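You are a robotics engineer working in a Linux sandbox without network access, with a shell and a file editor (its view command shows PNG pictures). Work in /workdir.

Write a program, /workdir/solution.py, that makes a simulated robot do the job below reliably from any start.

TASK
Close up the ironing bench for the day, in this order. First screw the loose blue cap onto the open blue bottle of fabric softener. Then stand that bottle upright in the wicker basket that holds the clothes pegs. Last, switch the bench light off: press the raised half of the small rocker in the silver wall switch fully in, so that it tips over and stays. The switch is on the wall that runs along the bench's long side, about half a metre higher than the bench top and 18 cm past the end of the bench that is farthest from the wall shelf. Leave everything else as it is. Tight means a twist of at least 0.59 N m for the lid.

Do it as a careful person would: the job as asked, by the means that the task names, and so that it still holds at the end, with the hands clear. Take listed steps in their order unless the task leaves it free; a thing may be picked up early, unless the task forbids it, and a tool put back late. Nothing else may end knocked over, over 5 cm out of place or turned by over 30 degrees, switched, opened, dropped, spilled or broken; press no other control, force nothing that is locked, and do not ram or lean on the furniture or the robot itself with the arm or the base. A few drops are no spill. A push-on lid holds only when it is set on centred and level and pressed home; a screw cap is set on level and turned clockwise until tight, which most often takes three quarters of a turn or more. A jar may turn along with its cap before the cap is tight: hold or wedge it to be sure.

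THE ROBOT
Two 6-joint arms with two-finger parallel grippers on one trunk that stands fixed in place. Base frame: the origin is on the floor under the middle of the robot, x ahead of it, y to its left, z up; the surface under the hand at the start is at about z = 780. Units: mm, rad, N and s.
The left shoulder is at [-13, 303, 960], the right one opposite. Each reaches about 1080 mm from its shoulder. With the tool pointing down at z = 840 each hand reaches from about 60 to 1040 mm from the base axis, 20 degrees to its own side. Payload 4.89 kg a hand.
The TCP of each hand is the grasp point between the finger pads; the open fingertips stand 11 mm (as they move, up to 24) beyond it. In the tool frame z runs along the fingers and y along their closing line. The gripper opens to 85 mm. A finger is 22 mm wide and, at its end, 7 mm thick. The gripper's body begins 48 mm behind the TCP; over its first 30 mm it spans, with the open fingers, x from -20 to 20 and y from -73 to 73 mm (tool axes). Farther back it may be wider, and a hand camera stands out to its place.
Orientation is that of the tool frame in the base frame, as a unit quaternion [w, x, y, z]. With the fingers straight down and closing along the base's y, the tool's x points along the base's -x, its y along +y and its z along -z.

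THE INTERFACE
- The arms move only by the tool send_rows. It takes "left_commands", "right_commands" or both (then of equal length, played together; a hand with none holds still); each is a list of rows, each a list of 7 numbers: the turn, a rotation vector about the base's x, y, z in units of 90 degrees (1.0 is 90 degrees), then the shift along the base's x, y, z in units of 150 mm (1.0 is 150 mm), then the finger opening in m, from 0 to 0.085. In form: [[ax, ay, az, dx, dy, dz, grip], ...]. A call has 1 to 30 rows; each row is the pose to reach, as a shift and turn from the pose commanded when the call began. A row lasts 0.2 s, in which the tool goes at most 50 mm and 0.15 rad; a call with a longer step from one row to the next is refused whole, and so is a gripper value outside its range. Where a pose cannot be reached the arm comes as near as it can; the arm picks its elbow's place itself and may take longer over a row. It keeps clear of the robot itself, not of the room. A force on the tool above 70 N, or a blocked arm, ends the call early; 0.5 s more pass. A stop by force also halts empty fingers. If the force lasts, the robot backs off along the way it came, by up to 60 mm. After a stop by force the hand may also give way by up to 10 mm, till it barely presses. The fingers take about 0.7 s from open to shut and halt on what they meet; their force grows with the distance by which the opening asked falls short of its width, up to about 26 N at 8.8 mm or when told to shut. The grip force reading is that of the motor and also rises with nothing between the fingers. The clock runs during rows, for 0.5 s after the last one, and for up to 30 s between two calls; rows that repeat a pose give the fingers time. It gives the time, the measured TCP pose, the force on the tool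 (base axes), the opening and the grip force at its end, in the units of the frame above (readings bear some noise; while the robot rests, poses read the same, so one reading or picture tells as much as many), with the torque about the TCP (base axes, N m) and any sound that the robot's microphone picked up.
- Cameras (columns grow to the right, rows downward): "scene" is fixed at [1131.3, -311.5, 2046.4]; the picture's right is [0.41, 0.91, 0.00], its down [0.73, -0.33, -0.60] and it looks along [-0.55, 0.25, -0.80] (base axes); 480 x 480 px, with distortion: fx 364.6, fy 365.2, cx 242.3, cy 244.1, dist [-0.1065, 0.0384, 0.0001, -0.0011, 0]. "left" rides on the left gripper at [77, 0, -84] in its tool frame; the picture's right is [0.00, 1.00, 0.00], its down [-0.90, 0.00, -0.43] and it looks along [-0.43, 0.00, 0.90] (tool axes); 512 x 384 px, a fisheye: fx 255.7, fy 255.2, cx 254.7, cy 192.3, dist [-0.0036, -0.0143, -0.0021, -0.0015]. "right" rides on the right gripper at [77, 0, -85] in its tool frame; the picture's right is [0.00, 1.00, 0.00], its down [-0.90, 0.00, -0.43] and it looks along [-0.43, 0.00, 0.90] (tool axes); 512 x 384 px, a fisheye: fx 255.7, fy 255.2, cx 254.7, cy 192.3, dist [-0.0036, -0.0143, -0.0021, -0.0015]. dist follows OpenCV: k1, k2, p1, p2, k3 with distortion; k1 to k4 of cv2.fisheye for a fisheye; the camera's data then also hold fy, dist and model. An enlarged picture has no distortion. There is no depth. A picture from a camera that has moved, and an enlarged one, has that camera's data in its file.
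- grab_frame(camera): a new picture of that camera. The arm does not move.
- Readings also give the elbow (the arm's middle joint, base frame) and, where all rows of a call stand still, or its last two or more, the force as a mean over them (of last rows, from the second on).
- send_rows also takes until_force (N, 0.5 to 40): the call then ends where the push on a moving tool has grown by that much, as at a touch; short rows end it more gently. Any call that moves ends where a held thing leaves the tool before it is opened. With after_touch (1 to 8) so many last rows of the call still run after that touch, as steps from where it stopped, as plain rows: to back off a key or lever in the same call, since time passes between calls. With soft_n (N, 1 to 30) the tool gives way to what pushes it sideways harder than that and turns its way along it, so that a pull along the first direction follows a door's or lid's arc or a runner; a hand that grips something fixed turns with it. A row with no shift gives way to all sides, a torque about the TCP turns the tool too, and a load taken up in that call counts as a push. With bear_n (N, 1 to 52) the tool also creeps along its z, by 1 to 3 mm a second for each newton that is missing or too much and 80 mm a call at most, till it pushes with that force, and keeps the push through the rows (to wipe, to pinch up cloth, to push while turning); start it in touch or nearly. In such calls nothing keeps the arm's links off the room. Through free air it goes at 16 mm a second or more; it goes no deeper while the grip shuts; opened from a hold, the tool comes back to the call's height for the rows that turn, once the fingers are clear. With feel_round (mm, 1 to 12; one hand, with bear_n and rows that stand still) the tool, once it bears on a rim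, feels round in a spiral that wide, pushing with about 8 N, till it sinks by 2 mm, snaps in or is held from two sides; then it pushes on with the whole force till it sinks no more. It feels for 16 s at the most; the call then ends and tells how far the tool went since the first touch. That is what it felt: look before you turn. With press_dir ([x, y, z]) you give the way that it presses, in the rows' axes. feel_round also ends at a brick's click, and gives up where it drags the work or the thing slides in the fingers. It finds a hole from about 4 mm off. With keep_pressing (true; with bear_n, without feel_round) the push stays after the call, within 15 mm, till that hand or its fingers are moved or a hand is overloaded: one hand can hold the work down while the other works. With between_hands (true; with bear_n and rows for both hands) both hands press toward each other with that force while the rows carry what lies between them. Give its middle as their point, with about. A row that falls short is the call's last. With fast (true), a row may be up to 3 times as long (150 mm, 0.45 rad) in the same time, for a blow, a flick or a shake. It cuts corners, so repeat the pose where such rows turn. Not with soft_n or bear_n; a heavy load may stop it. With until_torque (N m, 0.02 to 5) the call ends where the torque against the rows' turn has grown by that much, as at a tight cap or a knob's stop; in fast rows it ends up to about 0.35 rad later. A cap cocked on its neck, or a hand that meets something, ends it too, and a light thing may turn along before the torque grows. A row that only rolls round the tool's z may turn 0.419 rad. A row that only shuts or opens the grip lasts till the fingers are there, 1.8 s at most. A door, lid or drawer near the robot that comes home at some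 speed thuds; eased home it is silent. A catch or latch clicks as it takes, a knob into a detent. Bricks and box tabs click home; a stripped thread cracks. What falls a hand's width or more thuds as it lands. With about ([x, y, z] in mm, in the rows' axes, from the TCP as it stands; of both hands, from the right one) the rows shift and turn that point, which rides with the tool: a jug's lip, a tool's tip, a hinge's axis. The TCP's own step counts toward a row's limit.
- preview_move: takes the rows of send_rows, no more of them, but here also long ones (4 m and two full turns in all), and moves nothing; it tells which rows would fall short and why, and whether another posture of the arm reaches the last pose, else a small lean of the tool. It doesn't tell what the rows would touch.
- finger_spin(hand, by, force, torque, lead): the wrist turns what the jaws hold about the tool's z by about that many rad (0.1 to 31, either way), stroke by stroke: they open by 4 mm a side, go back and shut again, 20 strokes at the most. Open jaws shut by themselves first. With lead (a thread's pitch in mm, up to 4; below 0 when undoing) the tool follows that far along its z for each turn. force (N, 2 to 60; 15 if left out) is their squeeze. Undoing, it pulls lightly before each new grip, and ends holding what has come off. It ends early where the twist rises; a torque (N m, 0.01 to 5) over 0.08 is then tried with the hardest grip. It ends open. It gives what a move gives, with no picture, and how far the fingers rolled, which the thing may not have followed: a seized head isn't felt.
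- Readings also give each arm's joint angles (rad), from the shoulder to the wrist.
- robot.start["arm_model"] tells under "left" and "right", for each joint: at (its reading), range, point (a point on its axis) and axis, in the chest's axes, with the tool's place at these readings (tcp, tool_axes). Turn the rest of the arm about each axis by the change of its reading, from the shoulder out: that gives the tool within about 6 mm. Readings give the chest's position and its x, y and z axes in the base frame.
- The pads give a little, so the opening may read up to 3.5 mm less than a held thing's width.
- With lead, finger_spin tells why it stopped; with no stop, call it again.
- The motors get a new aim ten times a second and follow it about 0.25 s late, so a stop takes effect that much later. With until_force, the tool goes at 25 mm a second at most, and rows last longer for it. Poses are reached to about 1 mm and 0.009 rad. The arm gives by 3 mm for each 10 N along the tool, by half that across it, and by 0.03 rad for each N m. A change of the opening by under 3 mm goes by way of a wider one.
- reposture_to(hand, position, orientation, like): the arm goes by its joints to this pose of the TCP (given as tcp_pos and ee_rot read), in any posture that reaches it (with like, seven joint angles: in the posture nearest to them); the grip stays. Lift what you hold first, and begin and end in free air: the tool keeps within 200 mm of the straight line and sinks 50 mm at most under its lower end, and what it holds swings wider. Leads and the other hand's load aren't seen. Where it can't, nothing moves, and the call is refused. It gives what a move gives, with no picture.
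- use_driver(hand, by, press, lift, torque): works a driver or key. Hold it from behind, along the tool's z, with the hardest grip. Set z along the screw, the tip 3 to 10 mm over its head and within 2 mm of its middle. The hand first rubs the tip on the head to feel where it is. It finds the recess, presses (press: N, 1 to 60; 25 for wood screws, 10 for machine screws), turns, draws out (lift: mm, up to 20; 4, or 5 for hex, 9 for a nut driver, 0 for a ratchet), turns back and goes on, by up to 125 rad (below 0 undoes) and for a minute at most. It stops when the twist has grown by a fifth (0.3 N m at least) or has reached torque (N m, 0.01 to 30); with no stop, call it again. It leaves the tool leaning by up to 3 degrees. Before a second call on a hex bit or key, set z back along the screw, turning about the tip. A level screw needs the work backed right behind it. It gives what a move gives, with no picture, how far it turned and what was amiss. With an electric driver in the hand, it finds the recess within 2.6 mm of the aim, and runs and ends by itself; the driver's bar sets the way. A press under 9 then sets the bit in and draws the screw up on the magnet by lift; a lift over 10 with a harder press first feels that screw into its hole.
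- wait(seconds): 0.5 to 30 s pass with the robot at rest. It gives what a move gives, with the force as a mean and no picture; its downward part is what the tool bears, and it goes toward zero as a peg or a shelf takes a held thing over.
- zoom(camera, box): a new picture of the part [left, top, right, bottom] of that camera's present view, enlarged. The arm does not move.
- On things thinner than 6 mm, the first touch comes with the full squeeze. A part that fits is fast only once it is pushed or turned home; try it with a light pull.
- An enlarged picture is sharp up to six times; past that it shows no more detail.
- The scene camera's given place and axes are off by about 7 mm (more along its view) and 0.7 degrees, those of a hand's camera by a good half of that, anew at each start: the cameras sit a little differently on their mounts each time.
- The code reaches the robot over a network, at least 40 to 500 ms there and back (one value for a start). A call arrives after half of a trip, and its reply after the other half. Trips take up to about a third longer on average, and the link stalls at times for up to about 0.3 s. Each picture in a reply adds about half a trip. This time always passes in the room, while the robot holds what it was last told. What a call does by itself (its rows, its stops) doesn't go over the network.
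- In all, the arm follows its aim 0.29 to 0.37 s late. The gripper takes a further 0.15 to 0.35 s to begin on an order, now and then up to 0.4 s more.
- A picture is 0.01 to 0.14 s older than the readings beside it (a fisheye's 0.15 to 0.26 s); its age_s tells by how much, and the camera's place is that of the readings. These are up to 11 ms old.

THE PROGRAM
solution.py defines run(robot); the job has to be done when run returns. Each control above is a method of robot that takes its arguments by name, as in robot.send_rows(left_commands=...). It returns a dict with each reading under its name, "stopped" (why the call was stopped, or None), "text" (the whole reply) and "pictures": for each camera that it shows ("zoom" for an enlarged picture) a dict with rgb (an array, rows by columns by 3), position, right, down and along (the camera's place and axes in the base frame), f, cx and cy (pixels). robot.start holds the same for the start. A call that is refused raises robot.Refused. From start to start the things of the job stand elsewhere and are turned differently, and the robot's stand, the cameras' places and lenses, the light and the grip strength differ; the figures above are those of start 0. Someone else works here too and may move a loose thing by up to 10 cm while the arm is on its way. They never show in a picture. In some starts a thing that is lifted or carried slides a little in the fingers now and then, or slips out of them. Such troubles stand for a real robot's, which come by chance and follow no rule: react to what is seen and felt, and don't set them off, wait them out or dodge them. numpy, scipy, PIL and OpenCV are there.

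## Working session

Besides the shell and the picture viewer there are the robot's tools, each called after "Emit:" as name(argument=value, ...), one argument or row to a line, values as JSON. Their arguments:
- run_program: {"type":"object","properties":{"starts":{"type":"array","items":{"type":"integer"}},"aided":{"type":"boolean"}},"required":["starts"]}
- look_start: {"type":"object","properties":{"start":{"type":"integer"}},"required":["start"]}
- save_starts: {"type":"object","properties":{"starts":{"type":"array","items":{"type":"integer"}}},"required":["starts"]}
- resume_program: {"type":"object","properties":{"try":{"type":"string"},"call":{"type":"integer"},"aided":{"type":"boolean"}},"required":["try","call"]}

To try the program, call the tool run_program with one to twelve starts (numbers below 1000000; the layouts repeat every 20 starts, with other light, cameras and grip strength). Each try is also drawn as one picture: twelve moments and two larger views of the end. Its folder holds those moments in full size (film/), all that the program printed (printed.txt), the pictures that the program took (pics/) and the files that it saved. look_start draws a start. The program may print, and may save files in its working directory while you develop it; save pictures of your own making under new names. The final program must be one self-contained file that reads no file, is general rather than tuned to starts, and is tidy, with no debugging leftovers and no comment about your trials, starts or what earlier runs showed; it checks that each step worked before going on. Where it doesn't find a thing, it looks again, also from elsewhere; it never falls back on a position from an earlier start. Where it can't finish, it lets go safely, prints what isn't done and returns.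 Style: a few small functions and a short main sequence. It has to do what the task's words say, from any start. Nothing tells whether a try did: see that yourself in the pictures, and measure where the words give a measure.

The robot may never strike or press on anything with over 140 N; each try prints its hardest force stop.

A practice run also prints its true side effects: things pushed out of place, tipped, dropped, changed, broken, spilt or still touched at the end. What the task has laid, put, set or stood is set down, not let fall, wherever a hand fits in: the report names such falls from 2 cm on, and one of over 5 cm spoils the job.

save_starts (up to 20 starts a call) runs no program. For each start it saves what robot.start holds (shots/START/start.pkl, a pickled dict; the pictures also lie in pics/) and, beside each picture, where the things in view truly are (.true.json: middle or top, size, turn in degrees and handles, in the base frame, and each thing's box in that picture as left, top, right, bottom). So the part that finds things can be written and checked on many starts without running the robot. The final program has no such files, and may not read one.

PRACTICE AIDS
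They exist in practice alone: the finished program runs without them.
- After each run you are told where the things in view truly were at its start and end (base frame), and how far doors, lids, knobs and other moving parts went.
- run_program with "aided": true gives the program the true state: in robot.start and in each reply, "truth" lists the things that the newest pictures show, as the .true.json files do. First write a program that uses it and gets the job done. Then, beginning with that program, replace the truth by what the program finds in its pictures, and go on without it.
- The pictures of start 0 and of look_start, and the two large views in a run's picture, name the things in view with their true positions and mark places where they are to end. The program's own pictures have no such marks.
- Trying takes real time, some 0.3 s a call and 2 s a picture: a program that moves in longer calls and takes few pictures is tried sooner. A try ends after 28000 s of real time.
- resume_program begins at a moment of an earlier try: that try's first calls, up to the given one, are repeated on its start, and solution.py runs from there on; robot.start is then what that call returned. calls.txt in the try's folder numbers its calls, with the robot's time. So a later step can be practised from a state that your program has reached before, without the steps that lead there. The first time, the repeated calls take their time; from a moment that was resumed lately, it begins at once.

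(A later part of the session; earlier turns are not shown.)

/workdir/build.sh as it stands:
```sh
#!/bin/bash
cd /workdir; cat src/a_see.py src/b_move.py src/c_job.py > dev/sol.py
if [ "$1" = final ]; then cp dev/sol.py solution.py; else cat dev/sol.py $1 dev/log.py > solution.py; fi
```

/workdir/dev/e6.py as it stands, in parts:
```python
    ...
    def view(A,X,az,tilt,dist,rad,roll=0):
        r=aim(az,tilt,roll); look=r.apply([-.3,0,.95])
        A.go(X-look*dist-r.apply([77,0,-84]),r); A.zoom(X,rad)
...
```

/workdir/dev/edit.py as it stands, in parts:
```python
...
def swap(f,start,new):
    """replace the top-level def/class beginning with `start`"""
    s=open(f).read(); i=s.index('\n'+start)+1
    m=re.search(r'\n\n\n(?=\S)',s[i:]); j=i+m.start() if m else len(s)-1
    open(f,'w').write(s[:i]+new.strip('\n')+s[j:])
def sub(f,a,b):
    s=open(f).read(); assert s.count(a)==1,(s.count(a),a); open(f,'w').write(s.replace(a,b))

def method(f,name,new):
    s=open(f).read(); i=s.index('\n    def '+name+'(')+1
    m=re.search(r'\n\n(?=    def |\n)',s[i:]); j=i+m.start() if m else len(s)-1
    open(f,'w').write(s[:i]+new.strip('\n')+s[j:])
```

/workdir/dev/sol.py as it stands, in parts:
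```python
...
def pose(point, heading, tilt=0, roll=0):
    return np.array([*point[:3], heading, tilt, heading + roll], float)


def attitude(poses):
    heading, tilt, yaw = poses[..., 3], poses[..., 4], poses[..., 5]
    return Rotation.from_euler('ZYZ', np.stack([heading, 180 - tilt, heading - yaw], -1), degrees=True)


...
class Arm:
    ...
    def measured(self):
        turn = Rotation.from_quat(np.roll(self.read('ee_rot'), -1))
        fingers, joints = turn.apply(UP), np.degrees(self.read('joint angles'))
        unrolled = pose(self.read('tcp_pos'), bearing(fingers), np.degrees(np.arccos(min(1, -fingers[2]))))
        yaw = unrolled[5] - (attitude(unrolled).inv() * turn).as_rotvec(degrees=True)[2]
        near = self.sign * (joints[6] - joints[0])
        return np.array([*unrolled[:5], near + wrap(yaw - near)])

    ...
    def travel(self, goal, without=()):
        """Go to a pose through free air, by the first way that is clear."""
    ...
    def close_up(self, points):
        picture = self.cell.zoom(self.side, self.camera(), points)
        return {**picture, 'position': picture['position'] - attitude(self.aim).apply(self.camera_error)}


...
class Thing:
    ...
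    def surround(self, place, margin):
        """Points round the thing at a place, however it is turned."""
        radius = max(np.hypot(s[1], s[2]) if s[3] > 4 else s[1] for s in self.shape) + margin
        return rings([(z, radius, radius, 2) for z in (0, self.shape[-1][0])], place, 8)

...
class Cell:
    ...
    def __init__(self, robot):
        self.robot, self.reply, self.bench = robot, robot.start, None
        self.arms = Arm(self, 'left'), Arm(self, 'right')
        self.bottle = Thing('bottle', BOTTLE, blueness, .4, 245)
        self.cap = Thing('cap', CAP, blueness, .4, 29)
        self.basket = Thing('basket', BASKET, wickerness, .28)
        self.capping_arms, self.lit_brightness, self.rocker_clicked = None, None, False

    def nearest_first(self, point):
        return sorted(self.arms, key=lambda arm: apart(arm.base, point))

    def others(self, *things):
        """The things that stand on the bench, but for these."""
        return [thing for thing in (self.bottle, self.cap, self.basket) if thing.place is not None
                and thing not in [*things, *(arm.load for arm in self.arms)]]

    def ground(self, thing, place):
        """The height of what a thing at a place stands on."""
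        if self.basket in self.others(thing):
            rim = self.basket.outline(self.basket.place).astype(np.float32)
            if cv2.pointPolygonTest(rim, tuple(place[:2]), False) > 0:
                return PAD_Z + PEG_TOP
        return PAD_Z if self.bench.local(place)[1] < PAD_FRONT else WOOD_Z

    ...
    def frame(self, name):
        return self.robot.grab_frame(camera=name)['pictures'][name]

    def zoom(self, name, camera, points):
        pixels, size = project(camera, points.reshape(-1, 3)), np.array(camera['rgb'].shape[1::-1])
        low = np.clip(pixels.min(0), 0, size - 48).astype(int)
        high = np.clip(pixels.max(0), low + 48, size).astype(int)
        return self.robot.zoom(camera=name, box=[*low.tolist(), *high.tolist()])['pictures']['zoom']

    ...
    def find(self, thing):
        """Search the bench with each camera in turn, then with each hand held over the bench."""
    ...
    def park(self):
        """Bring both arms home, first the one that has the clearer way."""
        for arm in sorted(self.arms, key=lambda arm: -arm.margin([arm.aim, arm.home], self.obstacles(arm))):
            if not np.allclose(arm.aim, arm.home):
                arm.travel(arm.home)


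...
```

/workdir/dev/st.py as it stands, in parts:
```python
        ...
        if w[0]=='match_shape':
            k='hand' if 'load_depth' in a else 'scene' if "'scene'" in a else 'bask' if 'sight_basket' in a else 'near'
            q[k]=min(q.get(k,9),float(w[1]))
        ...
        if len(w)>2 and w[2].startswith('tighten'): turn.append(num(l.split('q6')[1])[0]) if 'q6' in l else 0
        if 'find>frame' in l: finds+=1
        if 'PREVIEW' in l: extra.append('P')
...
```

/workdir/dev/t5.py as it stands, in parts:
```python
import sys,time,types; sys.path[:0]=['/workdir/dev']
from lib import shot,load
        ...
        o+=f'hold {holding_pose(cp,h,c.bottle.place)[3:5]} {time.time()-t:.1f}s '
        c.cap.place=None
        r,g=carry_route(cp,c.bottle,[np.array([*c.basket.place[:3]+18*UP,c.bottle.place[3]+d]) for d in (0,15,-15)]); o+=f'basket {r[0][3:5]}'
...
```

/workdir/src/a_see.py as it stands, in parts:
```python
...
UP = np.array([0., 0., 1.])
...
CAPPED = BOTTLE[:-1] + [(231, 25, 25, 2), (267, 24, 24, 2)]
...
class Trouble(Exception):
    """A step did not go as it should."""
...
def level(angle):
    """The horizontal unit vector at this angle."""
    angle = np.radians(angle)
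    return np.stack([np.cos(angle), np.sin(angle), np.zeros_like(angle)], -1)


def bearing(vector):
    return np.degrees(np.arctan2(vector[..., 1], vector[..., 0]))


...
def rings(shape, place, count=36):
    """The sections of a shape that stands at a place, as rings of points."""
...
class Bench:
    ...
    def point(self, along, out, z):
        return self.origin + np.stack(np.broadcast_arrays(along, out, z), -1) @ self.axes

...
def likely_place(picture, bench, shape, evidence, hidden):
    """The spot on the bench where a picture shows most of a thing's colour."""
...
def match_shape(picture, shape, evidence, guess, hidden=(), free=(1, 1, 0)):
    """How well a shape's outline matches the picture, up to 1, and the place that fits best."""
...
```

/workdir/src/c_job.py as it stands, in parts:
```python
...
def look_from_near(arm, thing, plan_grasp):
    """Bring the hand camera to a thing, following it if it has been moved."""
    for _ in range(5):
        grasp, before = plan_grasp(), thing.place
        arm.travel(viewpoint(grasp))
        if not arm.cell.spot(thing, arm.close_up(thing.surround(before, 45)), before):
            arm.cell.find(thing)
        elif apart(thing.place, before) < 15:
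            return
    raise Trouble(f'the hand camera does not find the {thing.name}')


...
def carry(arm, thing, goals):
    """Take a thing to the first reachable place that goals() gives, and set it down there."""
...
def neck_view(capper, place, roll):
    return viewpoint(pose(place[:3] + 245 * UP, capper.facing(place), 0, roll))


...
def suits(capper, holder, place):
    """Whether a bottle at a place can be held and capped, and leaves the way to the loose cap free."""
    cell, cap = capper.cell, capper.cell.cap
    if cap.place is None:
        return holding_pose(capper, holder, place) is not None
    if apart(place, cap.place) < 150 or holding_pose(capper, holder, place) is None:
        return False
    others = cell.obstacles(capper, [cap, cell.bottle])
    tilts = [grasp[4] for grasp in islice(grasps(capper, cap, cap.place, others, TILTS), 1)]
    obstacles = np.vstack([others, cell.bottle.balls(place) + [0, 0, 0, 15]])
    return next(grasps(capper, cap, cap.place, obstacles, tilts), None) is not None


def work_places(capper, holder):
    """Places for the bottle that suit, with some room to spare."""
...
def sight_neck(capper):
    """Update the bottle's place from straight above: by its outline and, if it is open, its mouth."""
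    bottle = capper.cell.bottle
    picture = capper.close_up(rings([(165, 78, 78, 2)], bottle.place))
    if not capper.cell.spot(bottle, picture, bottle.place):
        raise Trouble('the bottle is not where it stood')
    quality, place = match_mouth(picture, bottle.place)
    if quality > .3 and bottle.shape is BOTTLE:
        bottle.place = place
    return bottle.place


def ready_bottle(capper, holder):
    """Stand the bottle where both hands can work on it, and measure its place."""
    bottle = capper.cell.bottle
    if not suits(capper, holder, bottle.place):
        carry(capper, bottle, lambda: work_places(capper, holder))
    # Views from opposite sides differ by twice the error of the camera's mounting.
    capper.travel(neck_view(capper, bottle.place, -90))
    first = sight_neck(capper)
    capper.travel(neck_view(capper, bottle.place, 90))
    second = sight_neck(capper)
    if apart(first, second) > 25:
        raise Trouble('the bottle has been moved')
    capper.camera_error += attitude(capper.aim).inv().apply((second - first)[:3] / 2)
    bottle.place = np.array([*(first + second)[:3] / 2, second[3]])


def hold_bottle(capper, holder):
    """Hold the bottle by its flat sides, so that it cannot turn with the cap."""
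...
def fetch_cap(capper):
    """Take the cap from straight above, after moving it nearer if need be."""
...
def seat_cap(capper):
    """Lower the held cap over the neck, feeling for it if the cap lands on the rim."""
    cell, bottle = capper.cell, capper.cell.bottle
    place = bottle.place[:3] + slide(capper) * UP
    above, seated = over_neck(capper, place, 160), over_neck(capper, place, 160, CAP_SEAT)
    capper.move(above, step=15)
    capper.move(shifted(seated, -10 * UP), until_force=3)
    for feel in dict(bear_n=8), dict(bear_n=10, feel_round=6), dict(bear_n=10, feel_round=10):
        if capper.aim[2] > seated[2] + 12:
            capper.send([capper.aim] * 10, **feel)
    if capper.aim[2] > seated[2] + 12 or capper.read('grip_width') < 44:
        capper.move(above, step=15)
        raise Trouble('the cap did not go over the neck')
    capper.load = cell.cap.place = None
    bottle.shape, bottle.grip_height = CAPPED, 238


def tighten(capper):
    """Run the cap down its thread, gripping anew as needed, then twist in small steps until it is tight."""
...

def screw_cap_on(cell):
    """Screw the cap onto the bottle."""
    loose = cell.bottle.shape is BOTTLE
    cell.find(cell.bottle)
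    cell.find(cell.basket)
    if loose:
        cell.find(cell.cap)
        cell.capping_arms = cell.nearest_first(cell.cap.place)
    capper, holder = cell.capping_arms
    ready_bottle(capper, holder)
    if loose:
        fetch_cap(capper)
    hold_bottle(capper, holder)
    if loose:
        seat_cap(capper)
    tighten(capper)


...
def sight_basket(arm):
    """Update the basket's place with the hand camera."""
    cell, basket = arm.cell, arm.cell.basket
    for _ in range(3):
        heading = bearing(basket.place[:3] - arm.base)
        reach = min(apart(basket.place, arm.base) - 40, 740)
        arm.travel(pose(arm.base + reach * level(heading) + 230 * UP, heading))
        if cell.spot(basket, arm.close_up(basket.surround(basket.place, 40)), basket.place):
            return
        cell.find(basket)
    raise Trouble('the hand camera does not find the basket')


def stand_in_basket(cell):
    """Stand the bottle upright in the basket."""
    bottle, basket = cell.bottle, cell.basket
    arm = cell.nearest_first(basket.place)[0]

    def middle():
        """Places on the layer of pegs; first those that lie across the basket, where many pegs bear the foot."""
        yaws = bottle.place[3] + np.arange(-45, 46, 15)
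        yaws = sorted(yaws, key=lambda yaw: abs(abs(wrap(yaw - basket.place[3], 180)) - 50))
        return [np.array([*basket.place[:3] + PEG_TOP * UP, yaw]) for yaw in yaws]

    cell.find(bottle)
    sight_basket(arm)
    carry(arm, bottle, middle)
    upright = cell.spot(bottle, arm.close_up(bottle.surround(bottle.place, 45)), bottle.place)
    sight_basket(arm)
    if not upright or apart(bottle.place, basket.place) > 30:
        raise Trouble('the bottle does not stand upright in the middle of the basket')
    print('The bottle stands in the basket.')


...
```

View /workdir/v/a.png

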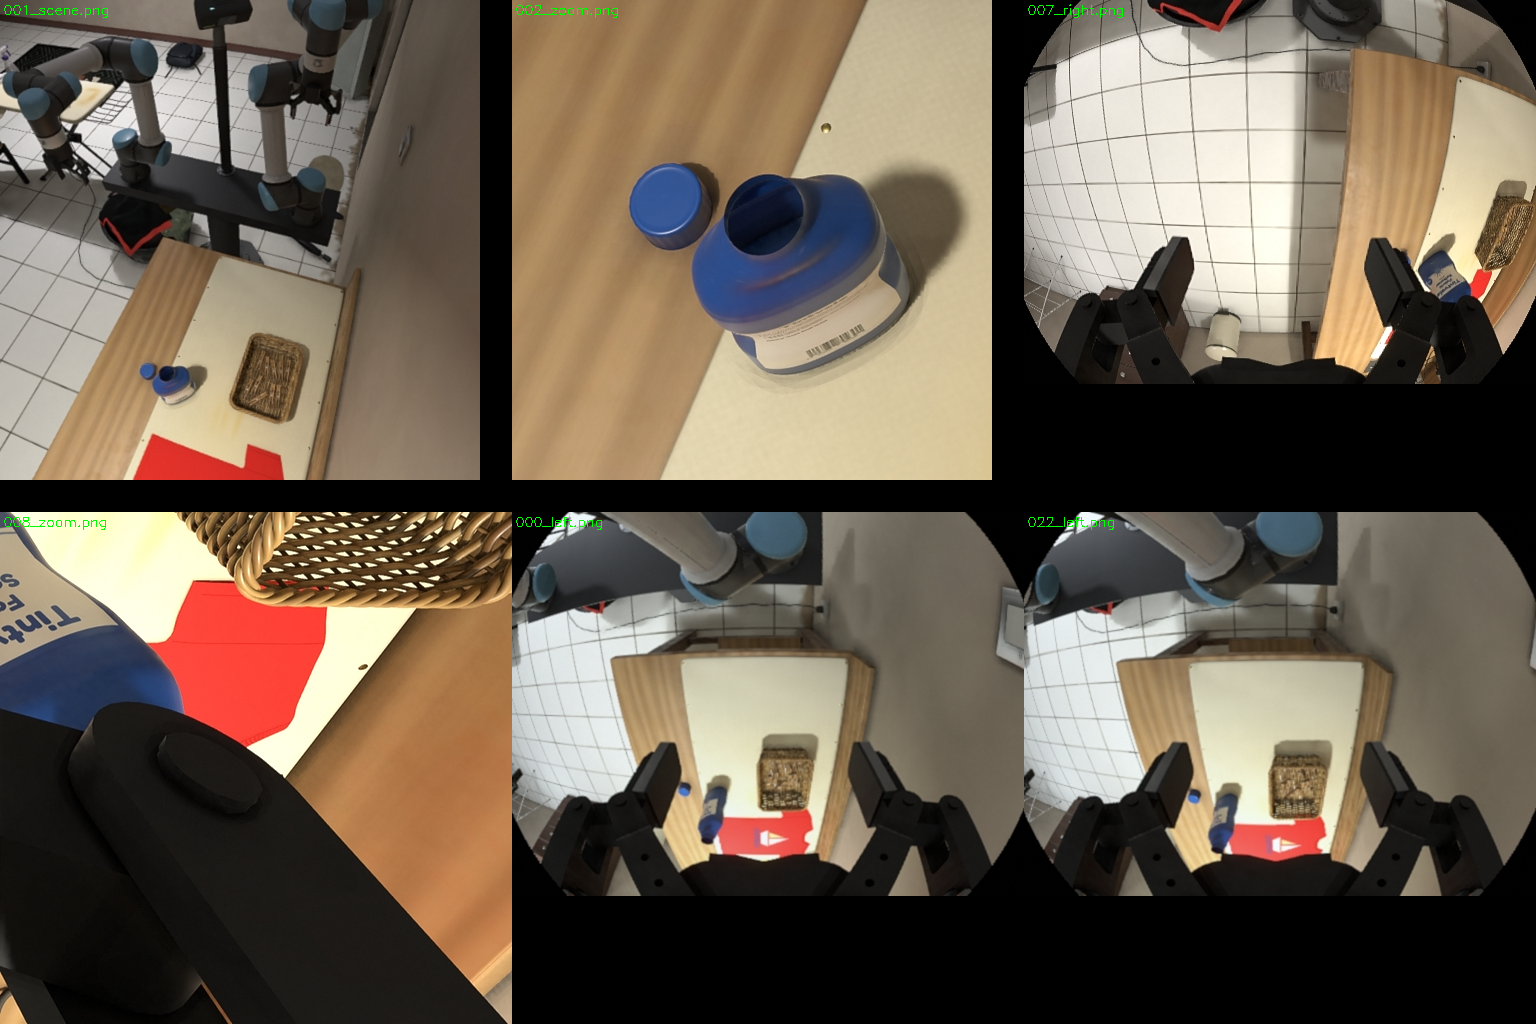

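```bash
cd /workdir; cat > /tmp/ed.py <<'E'
import sys; sys.path.insert(0,'/workdir/dev')
from edit import *
A,B,C='src/a_see.py','src/b_move.py','src/c_job.py'
sub(B,"""        self.capping_arms, self.lit""","""        self.things = [self.bottle, self.basket, self.cap]
        self.capping_arms, self.lit""")
method(B,'others','''
    def others(self, *things):
        """The things that stand on the bench, but for these."""
        return [thing for thing in self.things
                if thing.place is not None and thing not in [*things, *(arm.load for arm in self.arms)]]
''')
method(B,'hidden','''
    def match(self, thing, picture, guess, hidden):
        """How well a thing shows near a guess (over 1 is enough), and its place."""
        guess = np.array([*guess[:2], self.ground(thing, guess)])
        quality, place = match_shape(picture, thing.shape, thing.evidence, guess, hidden)
        return quality / thing.least_match, place
''')
method(B,'spot','''
    def spot(self, thing, picture):
        """Update a thing's place from a close view. False if it does not show there."""
        hidden = [] if thing is self.bottle else [rings(self.bottle.shape, self.bottle.place)]
        grade, place = self.match(thing, picture, thing.place, hidden)
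        if grade > 1:
            thing.place = place
        return grade > 1
''')
method(B,'find','''
    def outlooks(self):
        """Names of cameras that overlook the bench: with the arms parked, then with each hand over it."""
        self.park()
        yield from ('scene', 'left', 'right')
        for arm in self.nearest_first(self.bench.point(550, 450, 0)):
            heading = bearing(self.bench.point(550, 450, 0) - arm.base)
            arm.travel(pose(arm.base + 660 * level(heading) + 300 * UP, heading, 20))
            yield arm.side
            self.park()

    def survey(self):
        """Find the loose things, each by its best match, looking from elsewhere until all show well."""
        grades = dict.fromkeys(self.things, 1)
        for name in self.outlooks():
            picture, hidden = self.frame(name), []
            for thing in self.things:
                guess = likely_place(picture, self.bench, thing.shape, thing.evidence, hidden)
                grade, place = self.match(thing, self.zoom(name, picture, thing.surround(guess, 60)), guess, hidden)
                if thing is self.bottle:
                    hidden = [rings(thing.shape, place)]
                if grade > grades[thing]:
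                    grades[thing], thing.place = grade, place
            if min(grades.values()) > 1.5:
                break
        self.park()
        for thing, grade in grades.items():
            if grade == 1:
                raise Trouble(f'the {thing.name} is not to be seen')
''')
sub(C,"""        if not arm.cell.spot(thing, arm.close_up(thing.surround(before, 45)), before):
            arm.cell.find(thing)
""","""        if not arm.cell.spot(thing, arm.close_up(thing.surround(before, 45))):
            arm.cell.survey()
""")
sub(C,"spot(bottle, picture, bottle.place)","spot(bottle, picture)")
sub(C,"    if cap.place is None:\n","    if cap not in cell.things:\n")
sub(C,"    capper.load = cell.cap.place = None\n    bottle.shape, bottle.grip_height = CAPPED, 238\n","    cell.things.remove(cell.cap)\n    capper.load, bottle.shape, bottle.grip_height = None, CAPPED, 238\n")
swap(C,'def ready_bottle','''
def measure_neck(capper):
    """Sight the neck from opposite sides; the two differ by twice the error of the camera's mounting."""
    bottle, sightings = capper.cell.bottle, []
    for roll in -90, 90:
        capper.travel(neck_view(capper, bottle.place, roll))
        sightings.append(sight_neck(capper))
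    error = (sightings[1] - sightings[0])[:3] / 2
    if np.linalg.norm(error) > 13:
        raise Trouble('the bottle has been moved')
    capper.camera_error += attitude(capper.aim).inv().apply(error)
    bottle.place[:3] -= error


def ready_bottle(capper, holder):
    """Have the bottle stand where both hands can work on it, with its place measured."""
    bottle = capper.cell.bottle
    for _ in range(3):
        if not suits(capper, holder, bottle.place):
            carry(capper, bottle, lambda: work_places(capper, holder))
        measure_neck(capper)
        if suits(capper, holder, bottle.place):
            return
    raise Trouble('the bottle cannot be held where it stands')
''')
swap(C,'def screw_cap_on','''
def screw_cap_on(cell):
    """Screw the cap onto the bottle."""
    cell.survey()
    loose = cell.cap in cell.things
    capper, holder = cell.nearest_first(cell.cap.place)
    ready_bottle(capper, holder)
    if loose:
        fetch_cap(capper)
    hold_bottle(capper, holder)
    if loose:
        seat_cap(capper)
    tighten(capper)
''')
sub(B,"self.capping_arms, self.lit_brightness, self.rocker_clicked = None, None, False","self.lit_brightness, self.rocker_clicked = None, False")
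sub(C,"""basket.surround(basket.place, 40)), basket.place):
            return
        cell.find(basket)
""","""basket.surround(basket.place, 40))):
            return
        cell.survey()
""")
sub(C,"    cell.find(bottle)\n","    cell.survey()\n")
sub(C,"bottle.surround(bottle.place, 45)), bottle.place)","bottle.surround(bottle.place, 45)))")
sub('dev/st.py',"'find>frame'","'survey>frame'")
sub('dev/st.py',"""'scene' if "'scene'" in a""","""'survey' if 'survey' in a""")
sub('dev/t5.py',"c.cap.place=None","c.things.remove(c.cap)")
E
python3 /tmp/ed.py; ./build.sh; grep -n "find(" dev/sol.py
```

```text
(no output)
```

Emit:
run_program(
  starts=[49,52,60,61,62,63,64,65,66,67,70,72],
  aided=true,
)

```text
start 49: the program ran to its end; ended at 209 s after 131 calls; force stops 0; side effects: none; picture: runs/022_start49/film.png
truly, at the start (base frame, mm): fabric softener middle [713.0, -341.0, 918.0], turned 6.0 degrees; wicker basket middle [919.0, -102.0, 832.0], turned 145.0 degrees; bench light switch rocker middle [668.0, 342.0, 1343.0], turned to 7.0 degrees (shut -7.0, open 7.0)
truly, at the end (base frame, mm): fabric softener middle [918.0, -106.0, 936.0], turned 5.0 degrees; wicker basket middle [919.0, -102.0, 832.0], turned 145.0 degrees; bench light switch rocker middle [668.0, 342.0, 1343.0], turned to -7.0 degrees (shut -7.0, open 7.0)
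truly, parts that move: bench light switch rocker turns from -7 (shut) to 7 (open) degrees: 7 at the start, -7 to 7 on the way, -7 at the end
The cap is tight: 0.87 N m.
The bottle stands in the basket.
The light is off.

start 52: the program ran to its end; ended at 253 s after 144 calls; force stops 0; side effects: none; picture: runs/022_start52/film.png
truly, at the start (base frame, mm): fabric softener middle [926.0, 197.0, 918.0], turned -46.0 degrees; wicker basket middle [804.0, 459.0, 832.0], turned 180.0 degrees; bench light switch rocker middle [180.0, 665.0, 1343.0], turned to 7.0 degrees (shut -7.0, open 7.0)
truly, at the end (base frame, mm): fabric softener middle [806.0, 457.0, 936.0], turned 53.0 degrees; wicker basket middle [804.0, 459.0, 832.0], turned 180.0 degrees; bench light switch rocker middle [180.0, 665.0, 1343.0], turned to -7.0 degrees (shut -7.0, open 7.0)
truly, parts that move: bench light switch rocker turns from -7 (shut) to 7 (open) degrees: 7 at the start, -7 to 7 on the way, -7 at the end
The cap is tight: 0.84 N m.
The bottle stands in the basket.
The light is off.

start 60: the program ran to its end; ended at 113 s after 58 calls; force stops 0; side effects: none; picture: runs/022_start60/film.png
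truly, at the start (base frame, mm): fabric softener middle [815.0, -483.0, 918.0], turned 63.0 degrees; wicker basket middle [793.0, -203.0, 832.0], turned -140.0 degrees; bench light switch rocker middle [633.0, 378.0, 1343.0], turned to 7.0 degrees (shut -7.0, open 7.0)
truly, at the end (base frame, mm): fabric softener middle [815.0, -483.0, 918.0], turned 63.0 degrees; wicker basket middle [793.0, -203.0, 832.0], turned -140.0 degrees; bench light switch rocker middle [633.0, 378.0, 1343.0], turned to 7.0 degrees (shut -7.0, open 7.0)
truly, parts that move: bench light switch rocker turns from -7 (shut) to 7 (open) degrees: 7 at the start, 7 to 7 on the way, 7 at the end
Trouble: there is no way to move the bottle.
Trouble: there is no way to move the bottle.
Trouble: there is no way to move the bottle.
Trouble: there is no way to move the bottle.
Trouble: there is no way to move the bottle.
Trouble: there is no way to move the bottle.
Not done: screw cap on
Not done: stand in basket
Not done: switch light off

start 61: the program ran to its end; ended at 161 s after 103 calls; force stops 0; side effects: none; picture: runs/022_start61/film.png
truly, at the start (base frame, mm): fabric softener middle [690.0, -357.0, 918.0], turned -74.0 degrees; wicker basket middle [856.0, -243.0, 832.0], turned 148.0 degrees; bench light switch rocker middle [633.0, 378.0, 1343.0], turned to 7.0 degrees (shut -7.0, open 7.0)
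truly, at the end (base frame, mm): fabric softener middle [854.0, -248.0, 936.0], turned -93.0 degrees; wicker basket middle [856.0, -243.0, 832.0], turned 148.0 degrees; bench light switch rocker middle [633.0, 378.0, 1343.0], turned to -7.0 degrees (shut -7.0, open 7.0)
truly, parts that move: bench light switch rocker turns from -7 (shut) to 7 (open) degrees: 7 at the start, -7 to 7 on the way, -7 at the end
The cap is tight: 0.82 N m.
The bottle stands in the basket.
The light is off.

start 62: the program ran to its end; ended at 203 s after 132 calls; force stops 0; side effects: none; picture: runs/022_start62/film.png
truly, at the start (base frame, mm): fabric softener middle [784.0, -469.0, 918.0], turned 111.0 degrees; wicker basket middle [861.0, -228.0, 832.0], turned -35.0 degrees; bench light switch rocker middle [633.0, 378.0, 1343.0], turned to 7.0 degrees (shut -7.0, open 7.0)
truly, at the end (base frame, mm): fabric softener middle [867.0, -225.0, 936.0], turned 102.0 degrees; wicker basket middle [861.0, -228.0, 832.0], turned -35.0 degrees; bench light switch rocker middle [633.0, 378.0, 1343.0], turned to -7.0 degrees (shut -7.0, open 7.0)
truly, parts that move: bench light switch rocker turns from -7 (shut) to 7 (open) degrees: 7 at the start, -7 to 7 on the way, -7 at the end
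The cap is tight: 0.86 N m.
The bottle stands in the basket.
The light is off.

start 63: the program ran to its end; ended at 217 s after 119 calls; force stops 0; side effects: none; picture: runs/022_start63/film.png
truly, at the start (base frame, mm): fabric softener middle [798.0, -401.0, 918.0], turned -10.0 degrees; wicker basket middle [1020.0, -178.0, 832.0], turned 145.0 degrees; bench light switch rocker middle [633.0, 378.0, 1343.0], turned to 7.0 degrees (shut -7.0, open 7.0)
truly, at the end (base frame, mm): fabric softener middle [1017.0, -181.0, 936.0], turned 9.0 degrees; wicker basket middle [1020.0, -178.0, 832.0], turned 145.0 degrees; bench light switch rocker middle [633.0, 378.0, 1343.0], turned to -7.0 degrees (shut -7.0, open 7.0)
truly, parts that move: bench light switch rocker turns from -7 (shut) to 7 (open) degrees: 7 at the start, -7 to 7 on the way, -7 at the end
The cap is tight: 0.82 N m.
The bottle stands in the basket.
The light is off.

start 64: the program ran to its end; ended at 223 s after 138 calls; force stops 0; side effects: none; picture: runs/022_start64/film.png
truly, at the start (base frame, mm): fabric softener middle [742.0, -357.0, 918.0], turned 54.0 degrees; wicker basket middle [950.0, -197.0, 832.0], turned 92.0 degrees; bench light switch rocker middle [633.0, 378.0, 1343.0], turned to 7.0 degrees (shut -7.0, open 7.0)
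truly, at the end (base frame, mm): fabric softener middle [948.0, -201.0, 936.0], turned 134.0 degrees; wicker basket middle [950.0, -197.0, 832.0], turned 92.0 degrees; bench light switch rocker middle [633.0, 378.0, 1343.0], turned to -7.0 degrees (shut -7.0, open 7.0)
truly, parts that move: bench light switch rocker turns from -7 (shut) to 7 (open) degrees: 7 at the start, -7 to 7 on the way, -7 at the end
The cap is tight: 0.86 N m.
The bottle stands in the basket.
The light is off.

start 65: the program ran to its end; ended at 237 s after 126 calls; force stops 0; side effects: none; picture: runs/022_start65/film.png
truly, at the start (base frame, mm): fabric softener middle [840.0, -489.0, 918.0], turned -154.0 degrees; wicker basket middle [817.0, -133.0, 832.0], turned 128.0 degrees; bench light switch rocker middle [633.0, 378.0, 1343.0], turned to 7.0 degrees (shut -7.0, open 7.0)
truly, at the end (base frame, mm): fabric softener middle [813.0, -135.0, 936.0], turned 162.0 degrees; wicker basket middle [817.0, -133.0, 832.0], turned 128.0 degrees; bench light switch rocker middle [633.0, 378.0, 1343.0], turned to -7.0 degrees (shut -7.0, open 7.0)
truly, parts that move: bench light switch rocker turns from -7 (shut) to 7 (open) degrees: 7 at the start, -7 to 7 on the way, -7 at the end
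The cap is tight: 0.90 N m.
The bottle stands in the basket.
The light is off.

start 66: the program ran to its end; ended at 166 s after 105 calls; force stops 0; side effects: none; picture: runs/022_start66/film.png
truly, at the start (base frame, mm): fabric softener middle [675.0, -289.0, 918.0], turned 96.0 degrees; wicker basket middle [925.0, -195.0, 832.0], turned 75.0 degrees; bench light switch rocker middle [668.0, 342.0, 1343.0], turned to 7.0 degrees (shut -7.0, open 7.0)
truly, at the end (base frame, mm): fabric softener middle [916.0, -198.0, 936.0], turned 107.0 degrees; wicker basket middle [925.0, -195.0, 832.0], turned 75.0 degrees; bench light switch rocker middle [668.0, 342.0, 1343.0], turned to -7.0 degrees (shut -7.0, open 7.0)
truly, parts that move: bench light switch rocker turns from -7 (shut) to 7 (open) degrees: 7 at the start, -7 to 7 on the way, -7 at the end
The cap is tight: 0.91 N m.
The bottle stands in the basket.
The light is off.

start 67: the program ran to its end; ended at 205 s after 125 calls; force stops 0; side effects: none; picture: runs/022_start67/film.png
truly, at the start (base frame, mm): fabric softener middle [674.0, 299.0, 918.0], turned -177.0 degrees; wicker basket middle [638.0, 524.0, 832.0], turned 115.0 degrees; bench light switch rocker middle [130.0, 715.0, 1343.0], turned to 7.0 degrees (shut -7.0, open 7.0)
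truly, at the end (base frame, mm): fabric softener middle [639.0, 523.0, 936.0], turned -117.0 degrees; wicker basket middle [638.0, 524.0, 832.0], turned 115.0 degrees; bench light switch rocker middle [130.0, 715.0, 1343.0], turned to -7.0 degrees (shut -7.0, open 7.0)
truly, parts that move: bench light switch rocker turns from -7 (shut) to 7 (open) degrees: 7 at the start, -7 to 7 on the way, -7 at the end
The cap is tight: 0.83 N m.
The bottle stands in the basket.
The light is off.

start 70: the program ran to its end; ended at 257 s after 149 calls; force stops 0; side effects: none; picture: runs/022_start70/film.png
truly, at the start (base frame, mm): fabric softener middle [919.0, 189.0, 918.0], turned -95.0 degrees; wicker basket middle [839.0, 415.0, 832.0], turned -165.0 degrees; bench light switch rocker middle [180.0, 665.0, 1343.0], turned to 7.0 degrees (shut -7.0, open 7.0)
truly, at the end (base frame, mm): fabric softener middle [835.0, 414.0, 936.0], turned -97.0 degrees; wicker basket middle [839.0, 415.0, 832.0], turned -165.0 degrees; bench light switch rocker middle [180.0, 665.0, 1343.0], turned to -7.0 degrees (shut -7.0, open 7.0)
truly, parts that move: bench light switch rocker turns from -7 (shut) to 7 (open) degrees: 7 at the start, -7 to 7 on the way, -7 at the end
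The cap is tight: 0.84 N m.
The bottle stands in the basket.
The light is off.

start 72: the program ran to its end; ended at 269 s after 147 calls; force stops 0; side effects: none; picture: runs/022_start72/film.png
truly, at the start (base frame, mm): fabric softener middle [926.0, 197.0, 918.0], turned -46.0 degrees; wicker basket middle [804.0, 459.0, 832.0], turned 180.0 degrees; bench light switch rocker middle [180.0, 665.0, 1343.0], turned to 7.0 degrees (shut -7.0, open 7.0)
truly, at the end (base frame, mm): fabric softener middle [802.0, 460.0, 936.0], turned -135.0 degrees; wicker basket middle [804.0, 459.0, 832.0], turned 180.0 degrees; bench light switch rocker middle [180.0, 665.0, 1343.0], turned to -7.0 degrees (shut -7.0, open 7.0)
truly, parts that move: bench light switch rocker turns from -7 (shut) to 7 (open) degrees: 7 at the start, -7 to 7 on the way, -7 at the end
The cap is tight: 0.85 N m.
The bottle stands in the basket.
The light is off.
```

```bash
cd /workdir; python3 dev/st.py 022
```

```text
022_start49 tilt 1 slides [] halts 0 feel 2 turn 258 finds 2 bask .61 bench .28 hand .72 mouth .72 near .74 survey .45 sw 272 click
022_start52 tilt 1 slides [] halts 0 feel 1 turn 260 finds 3 bask .67 bench .21 hand .73 mouth .59 near .67 survey .00 sw 320 click
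022_start60 tilt 0 slides [] halts 0 feel 0 turn None finds 6 bench .33 near .60 survey .56 T T T T T T
022_start61 tilt 0 slides [] halts 0 feel 0 turn 262 finds 3 bask .77 bench .22 hand .66 mouth .56 near .67 survey .09 sw 305 click
022_start62 tilt 1 slides [8, 9, 9] halts 1 feel 0 turn 261 finds 2 bask .54 bench .21 hand .58 mouth .71 near .72 survey .66 sw 333 click
022_start63 tilt 2 slides [] halts 0 feel 2 turn 260 finds 2 bask .61 bench .27 hand .56 mouth .51 near .58 survey .55 sw 289 click
022_start64 tilt 1 slides [5, 5, 5, -4] halts 0 feel 2 turn 263 finds 2 bask .55 bench .25 hand .72 mouth .68 near .71 survey .56 sw 319 click
022_start65 tilt 1 slides [4] halts 0 feel 2 turn 261 finds 3 bask .85 bench .35 hand .62 mouth .58 near .65 survey .32 sw 309 click
022_start66 tilt 1 slides [9, 8, 8, 8, 8] halts 1 feel 1 turn 263 finds 2 bask .69 bench .33 hand .81 mouth .55 near .66 survey .66 sw 330 click
022_start67 tilt 1 slides [4] halts 0 feel 0 turn 263 finds 3 bask .66 bench .23 hand .68 mouth .77 near .82 survey .50 sw 211 click
022_start70 tilt 1 slides [4] halts 0 feel 2 turn 262 finds 2 bask .69 bench .24 hand .75 mouth .41 near .68 survey .67 sw 290 click
022_start72 tilt 1 slides [] halts 0 feel 0 turn 264 finds 2 bask .58 bench .18 hand .69 mouth .93 near .68 survey .58 sw 132 click
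```

```bash
cd /workdir; wc -l src/*.py; cat runs/022_start60/log.txt | head -60; cat runs/022_start60/printed.txt | head -30
```

```text
  280 src/a_see.py
  314 src/b_move.py
  497 src/c_job.py
 1091 total
       match_bench 0.33 <<run_path>.Bench object at 0x7f8736956510> 1.6s
      TRUE fabric softener [815.0, -483.0, 918.0] 63.0 0
      TRUE wicker basket [793.0, -203.0, 832.0] -140.0 0
2 3.5 survey>outlooks>park>travel>move r [327.1, -209.2, 1417.5] F [1.0, -0.9, 0.6] T [-0.01, -0.04, -0.03] w 85.3 0.0 q6 15
4 5.3 survey>outlooks>park>travel>move l [380.2, 74.3, 1387.4] F [0.2, -0.3, -0.5] T [0.03, -0.02, -0.04] w 85.1 0.1 q6 31
5 survey>frame grab_frame {'camera': 'scene'}
6 survey>zoom zoom {'camera': 'scene', 'box': [265, 339, 349, 450]}
       match_shape 0.74 [ 819.2 -474.4  787.    67.8] 0.1s
7 survey>zoom zoom {'camera': 'scene', 'box': [253, 280, 380, 387]}
       match_shape 0.57 [ 797.7 -189.2  787.    36.6] 0.1s
8 survey>zoom zoom {'camera': 'scene', 'box': [245, 397, 300, 451]}
       match_shape 0.90 [ 723.9 -545.1  780.     0. ] 0.0s
10 12.4 ready_bottle>carry>look_from_near>travel>move r [840.5, -548.8, 1122.6] F [-0.3, 0.1, -0.9] T [0.01, -0.01, -0.01] w 85.3 0.1 q6 55
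      TRUE lid [721.0, -552.0, 798.0] 45.0 0
11 ready_bottle>carry>look_from_near>close_up>zoom zoom {'camera': 'right', 'box': [121, 0, 388, 208]}
       match_shape 0.60 [ 811.7 -484.4  787.    48.8] 0.1s
>>> Trouble: there is no way to move the bottle.
13 23.1 clear_hands>park>travel>move r [325.3, -208.4, 1418.2] F [0.3, 0.3, 0.6] T [0.03, 0.02, -0.01] w 85.3 0.1 q6 15
14 survey>frame grab_frame {'camera': 'scene'}
15 survey>zoom zoom {'camera': 'scene', 'box': [265, 339, 349, 450]}
       match_shape 0.74 [ 819.2 -474.4  787.    67.8] 0.1s
16 survey>zoom zoom {'camera': 'scene', 'box': [255, 279, 381, 387]}
       match_shape 0.57 [ 798.5 -190.   787.    36. ] 0.1s
17 survey>zoom zoom {'camera': 'scene', 'box': [245, 397, 300, 451]}
       match_shape 0.90 [ 723.9 -545.1  780.     0. ] 0.0s
19 30.1 ready_bottle>carry>look_from_near>travel>move r [840.3, -547.5, 1122.3] F [0.3, -0.6, -1.3] T [0.01, 0.02, -0.01] w 85.3 0.1 q6 55
20 ready_bottle>carry>look_from_near>close_up>zoom zoom {'camera': 'right', 'box': [121, 0, 388, 210]}
       match_shape 0.70 [ 818.7 -487.9  787.    65.8] 0.1s
>>> Trouble: there is no way to move the bottle.
22 41.1 clear_hands>park>travel>move r [325.8, -207.9, 1417.0] F [-0.3, -0.9, -0.3] T [-0.02, 0.01, 0.0] w 85.3 0.0 q6 16
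23 survey>frame grab_frame {'camera': 'scene'}
24 survey>zoom zoom {'camera': 'scene', 'box': [265, 339, 349, 450]}
       match_shape 0.74 [ 819.2 -474.4  787.    67.8] 0.1s
25 survey>zoom zoom {'camera': 'scene', 'box': [253, 280, 380, 387]}
       match_shape 0.56 [ 797.7 -189.5  787.    37. ] 0.1s
26 survey>zoom zoom {'camera': 'scene', 'box': [245, 397, 300, 451]}
       match_shape 0.90 [ 723.9 -545.1  780.     0. ] 0.0s
28 48.0 ready_bottle>carry>look_from_near>travel>move r [841.1, -546.4, 1120.6] F [-0.6, 1.3, 0.0] T [-0.01, 0.0, -0.02] w 85.3 0.0 q6 55
29 ready_bottle>carry>look_from_near>close_up>zoom zoom {'camera': 'right', 'box': [119, 0, 389, 211]}
       match_shape 0.60 [ 812.  -484.6  787.    50.8] 0.1s
>>> Trouble: there is no way to move the bottle.
31 59.0 clear_hands>park>travel>move r [325.4, -208.6, 1418.7] F [0.3, 0.2, 0.7] T [0.0, 0.0, 0.0] w 85.3 0.0 q6 15
32 survey>frame grab_frame {'camera': 'scene'}
33 survey>zoom zoom {'camera': 'scene', 'box': [265, 339, 349, 450]}
       match_shape 0.74 [ 819.2 -474.4  787.    67.8] 0.1s
34 survey>zoom zoom {'camera': 'scene', 'box': [253, 280, 380, 387]}
       match_shape 0.56 [ 797.7 -189.5  787.    37. ] 0.1s
35 survey>zoom zoom {'camera': 'scene', 'box': [245, 397, 300, 451]}
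       match_shape 0.90 [ 723.9 -545.1  780.     0. ] 0.0s
37 66.0 ready_bottle>carry>look_from_near>travel>move r [839.8, -548.2, 1121.7] F [0.2, -0.4, -0.6] T [0.01, 0.0, 0.0] w 85.3 0.1 q6 55
38 ready_bottle>carry>look_from_near>close_up>zoom zoom {'camera': 'right', 'box': [121, 0, 388, 210]}
       match_shape 0.70 [ 819.  -488.4  787.    66.4] 0.1s
>>> Trouble: there is no way to move the bottle.
40 76.9 clear_hands>park>travel>move r [328.2, -206.9, 1417.8] F [-0.6, -0.5, -0.5] T [0.03, 0.0, 0.01] w 85.3 0.1 q6 16
41 survey>frame grab_frame {'camera': 'scene'}
42 survey>zoom zoom {'camera': 'scene', 'box': [265, 339, 349, 450]}
       match_shape 0.74 [ 819.2 -474.4  787.    67.8] 0.1s
43 survey>zoom zoom {'camera': 'scene', 'box': [253, 280, 380, 387]}
       match_shape 0.56 [ 797.7 -189.5  787.    37. ] 0.1s
44 survey>zoom zoom {'camera': 'scene', 'box': [245, 397, 300, 451]}
Trouble: there is no way to move the bottle.
Trouble: there is no way to move the bottle.
Trouble: there is no way to move the bottle.
Trouble: there is no way to move the bottle.
Trouble: there is no way to move the bottle.
Trouble: there is no way to move the bottle.
Not done: screw cap on
Not done: stand in basket
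Not done: switch light off
```

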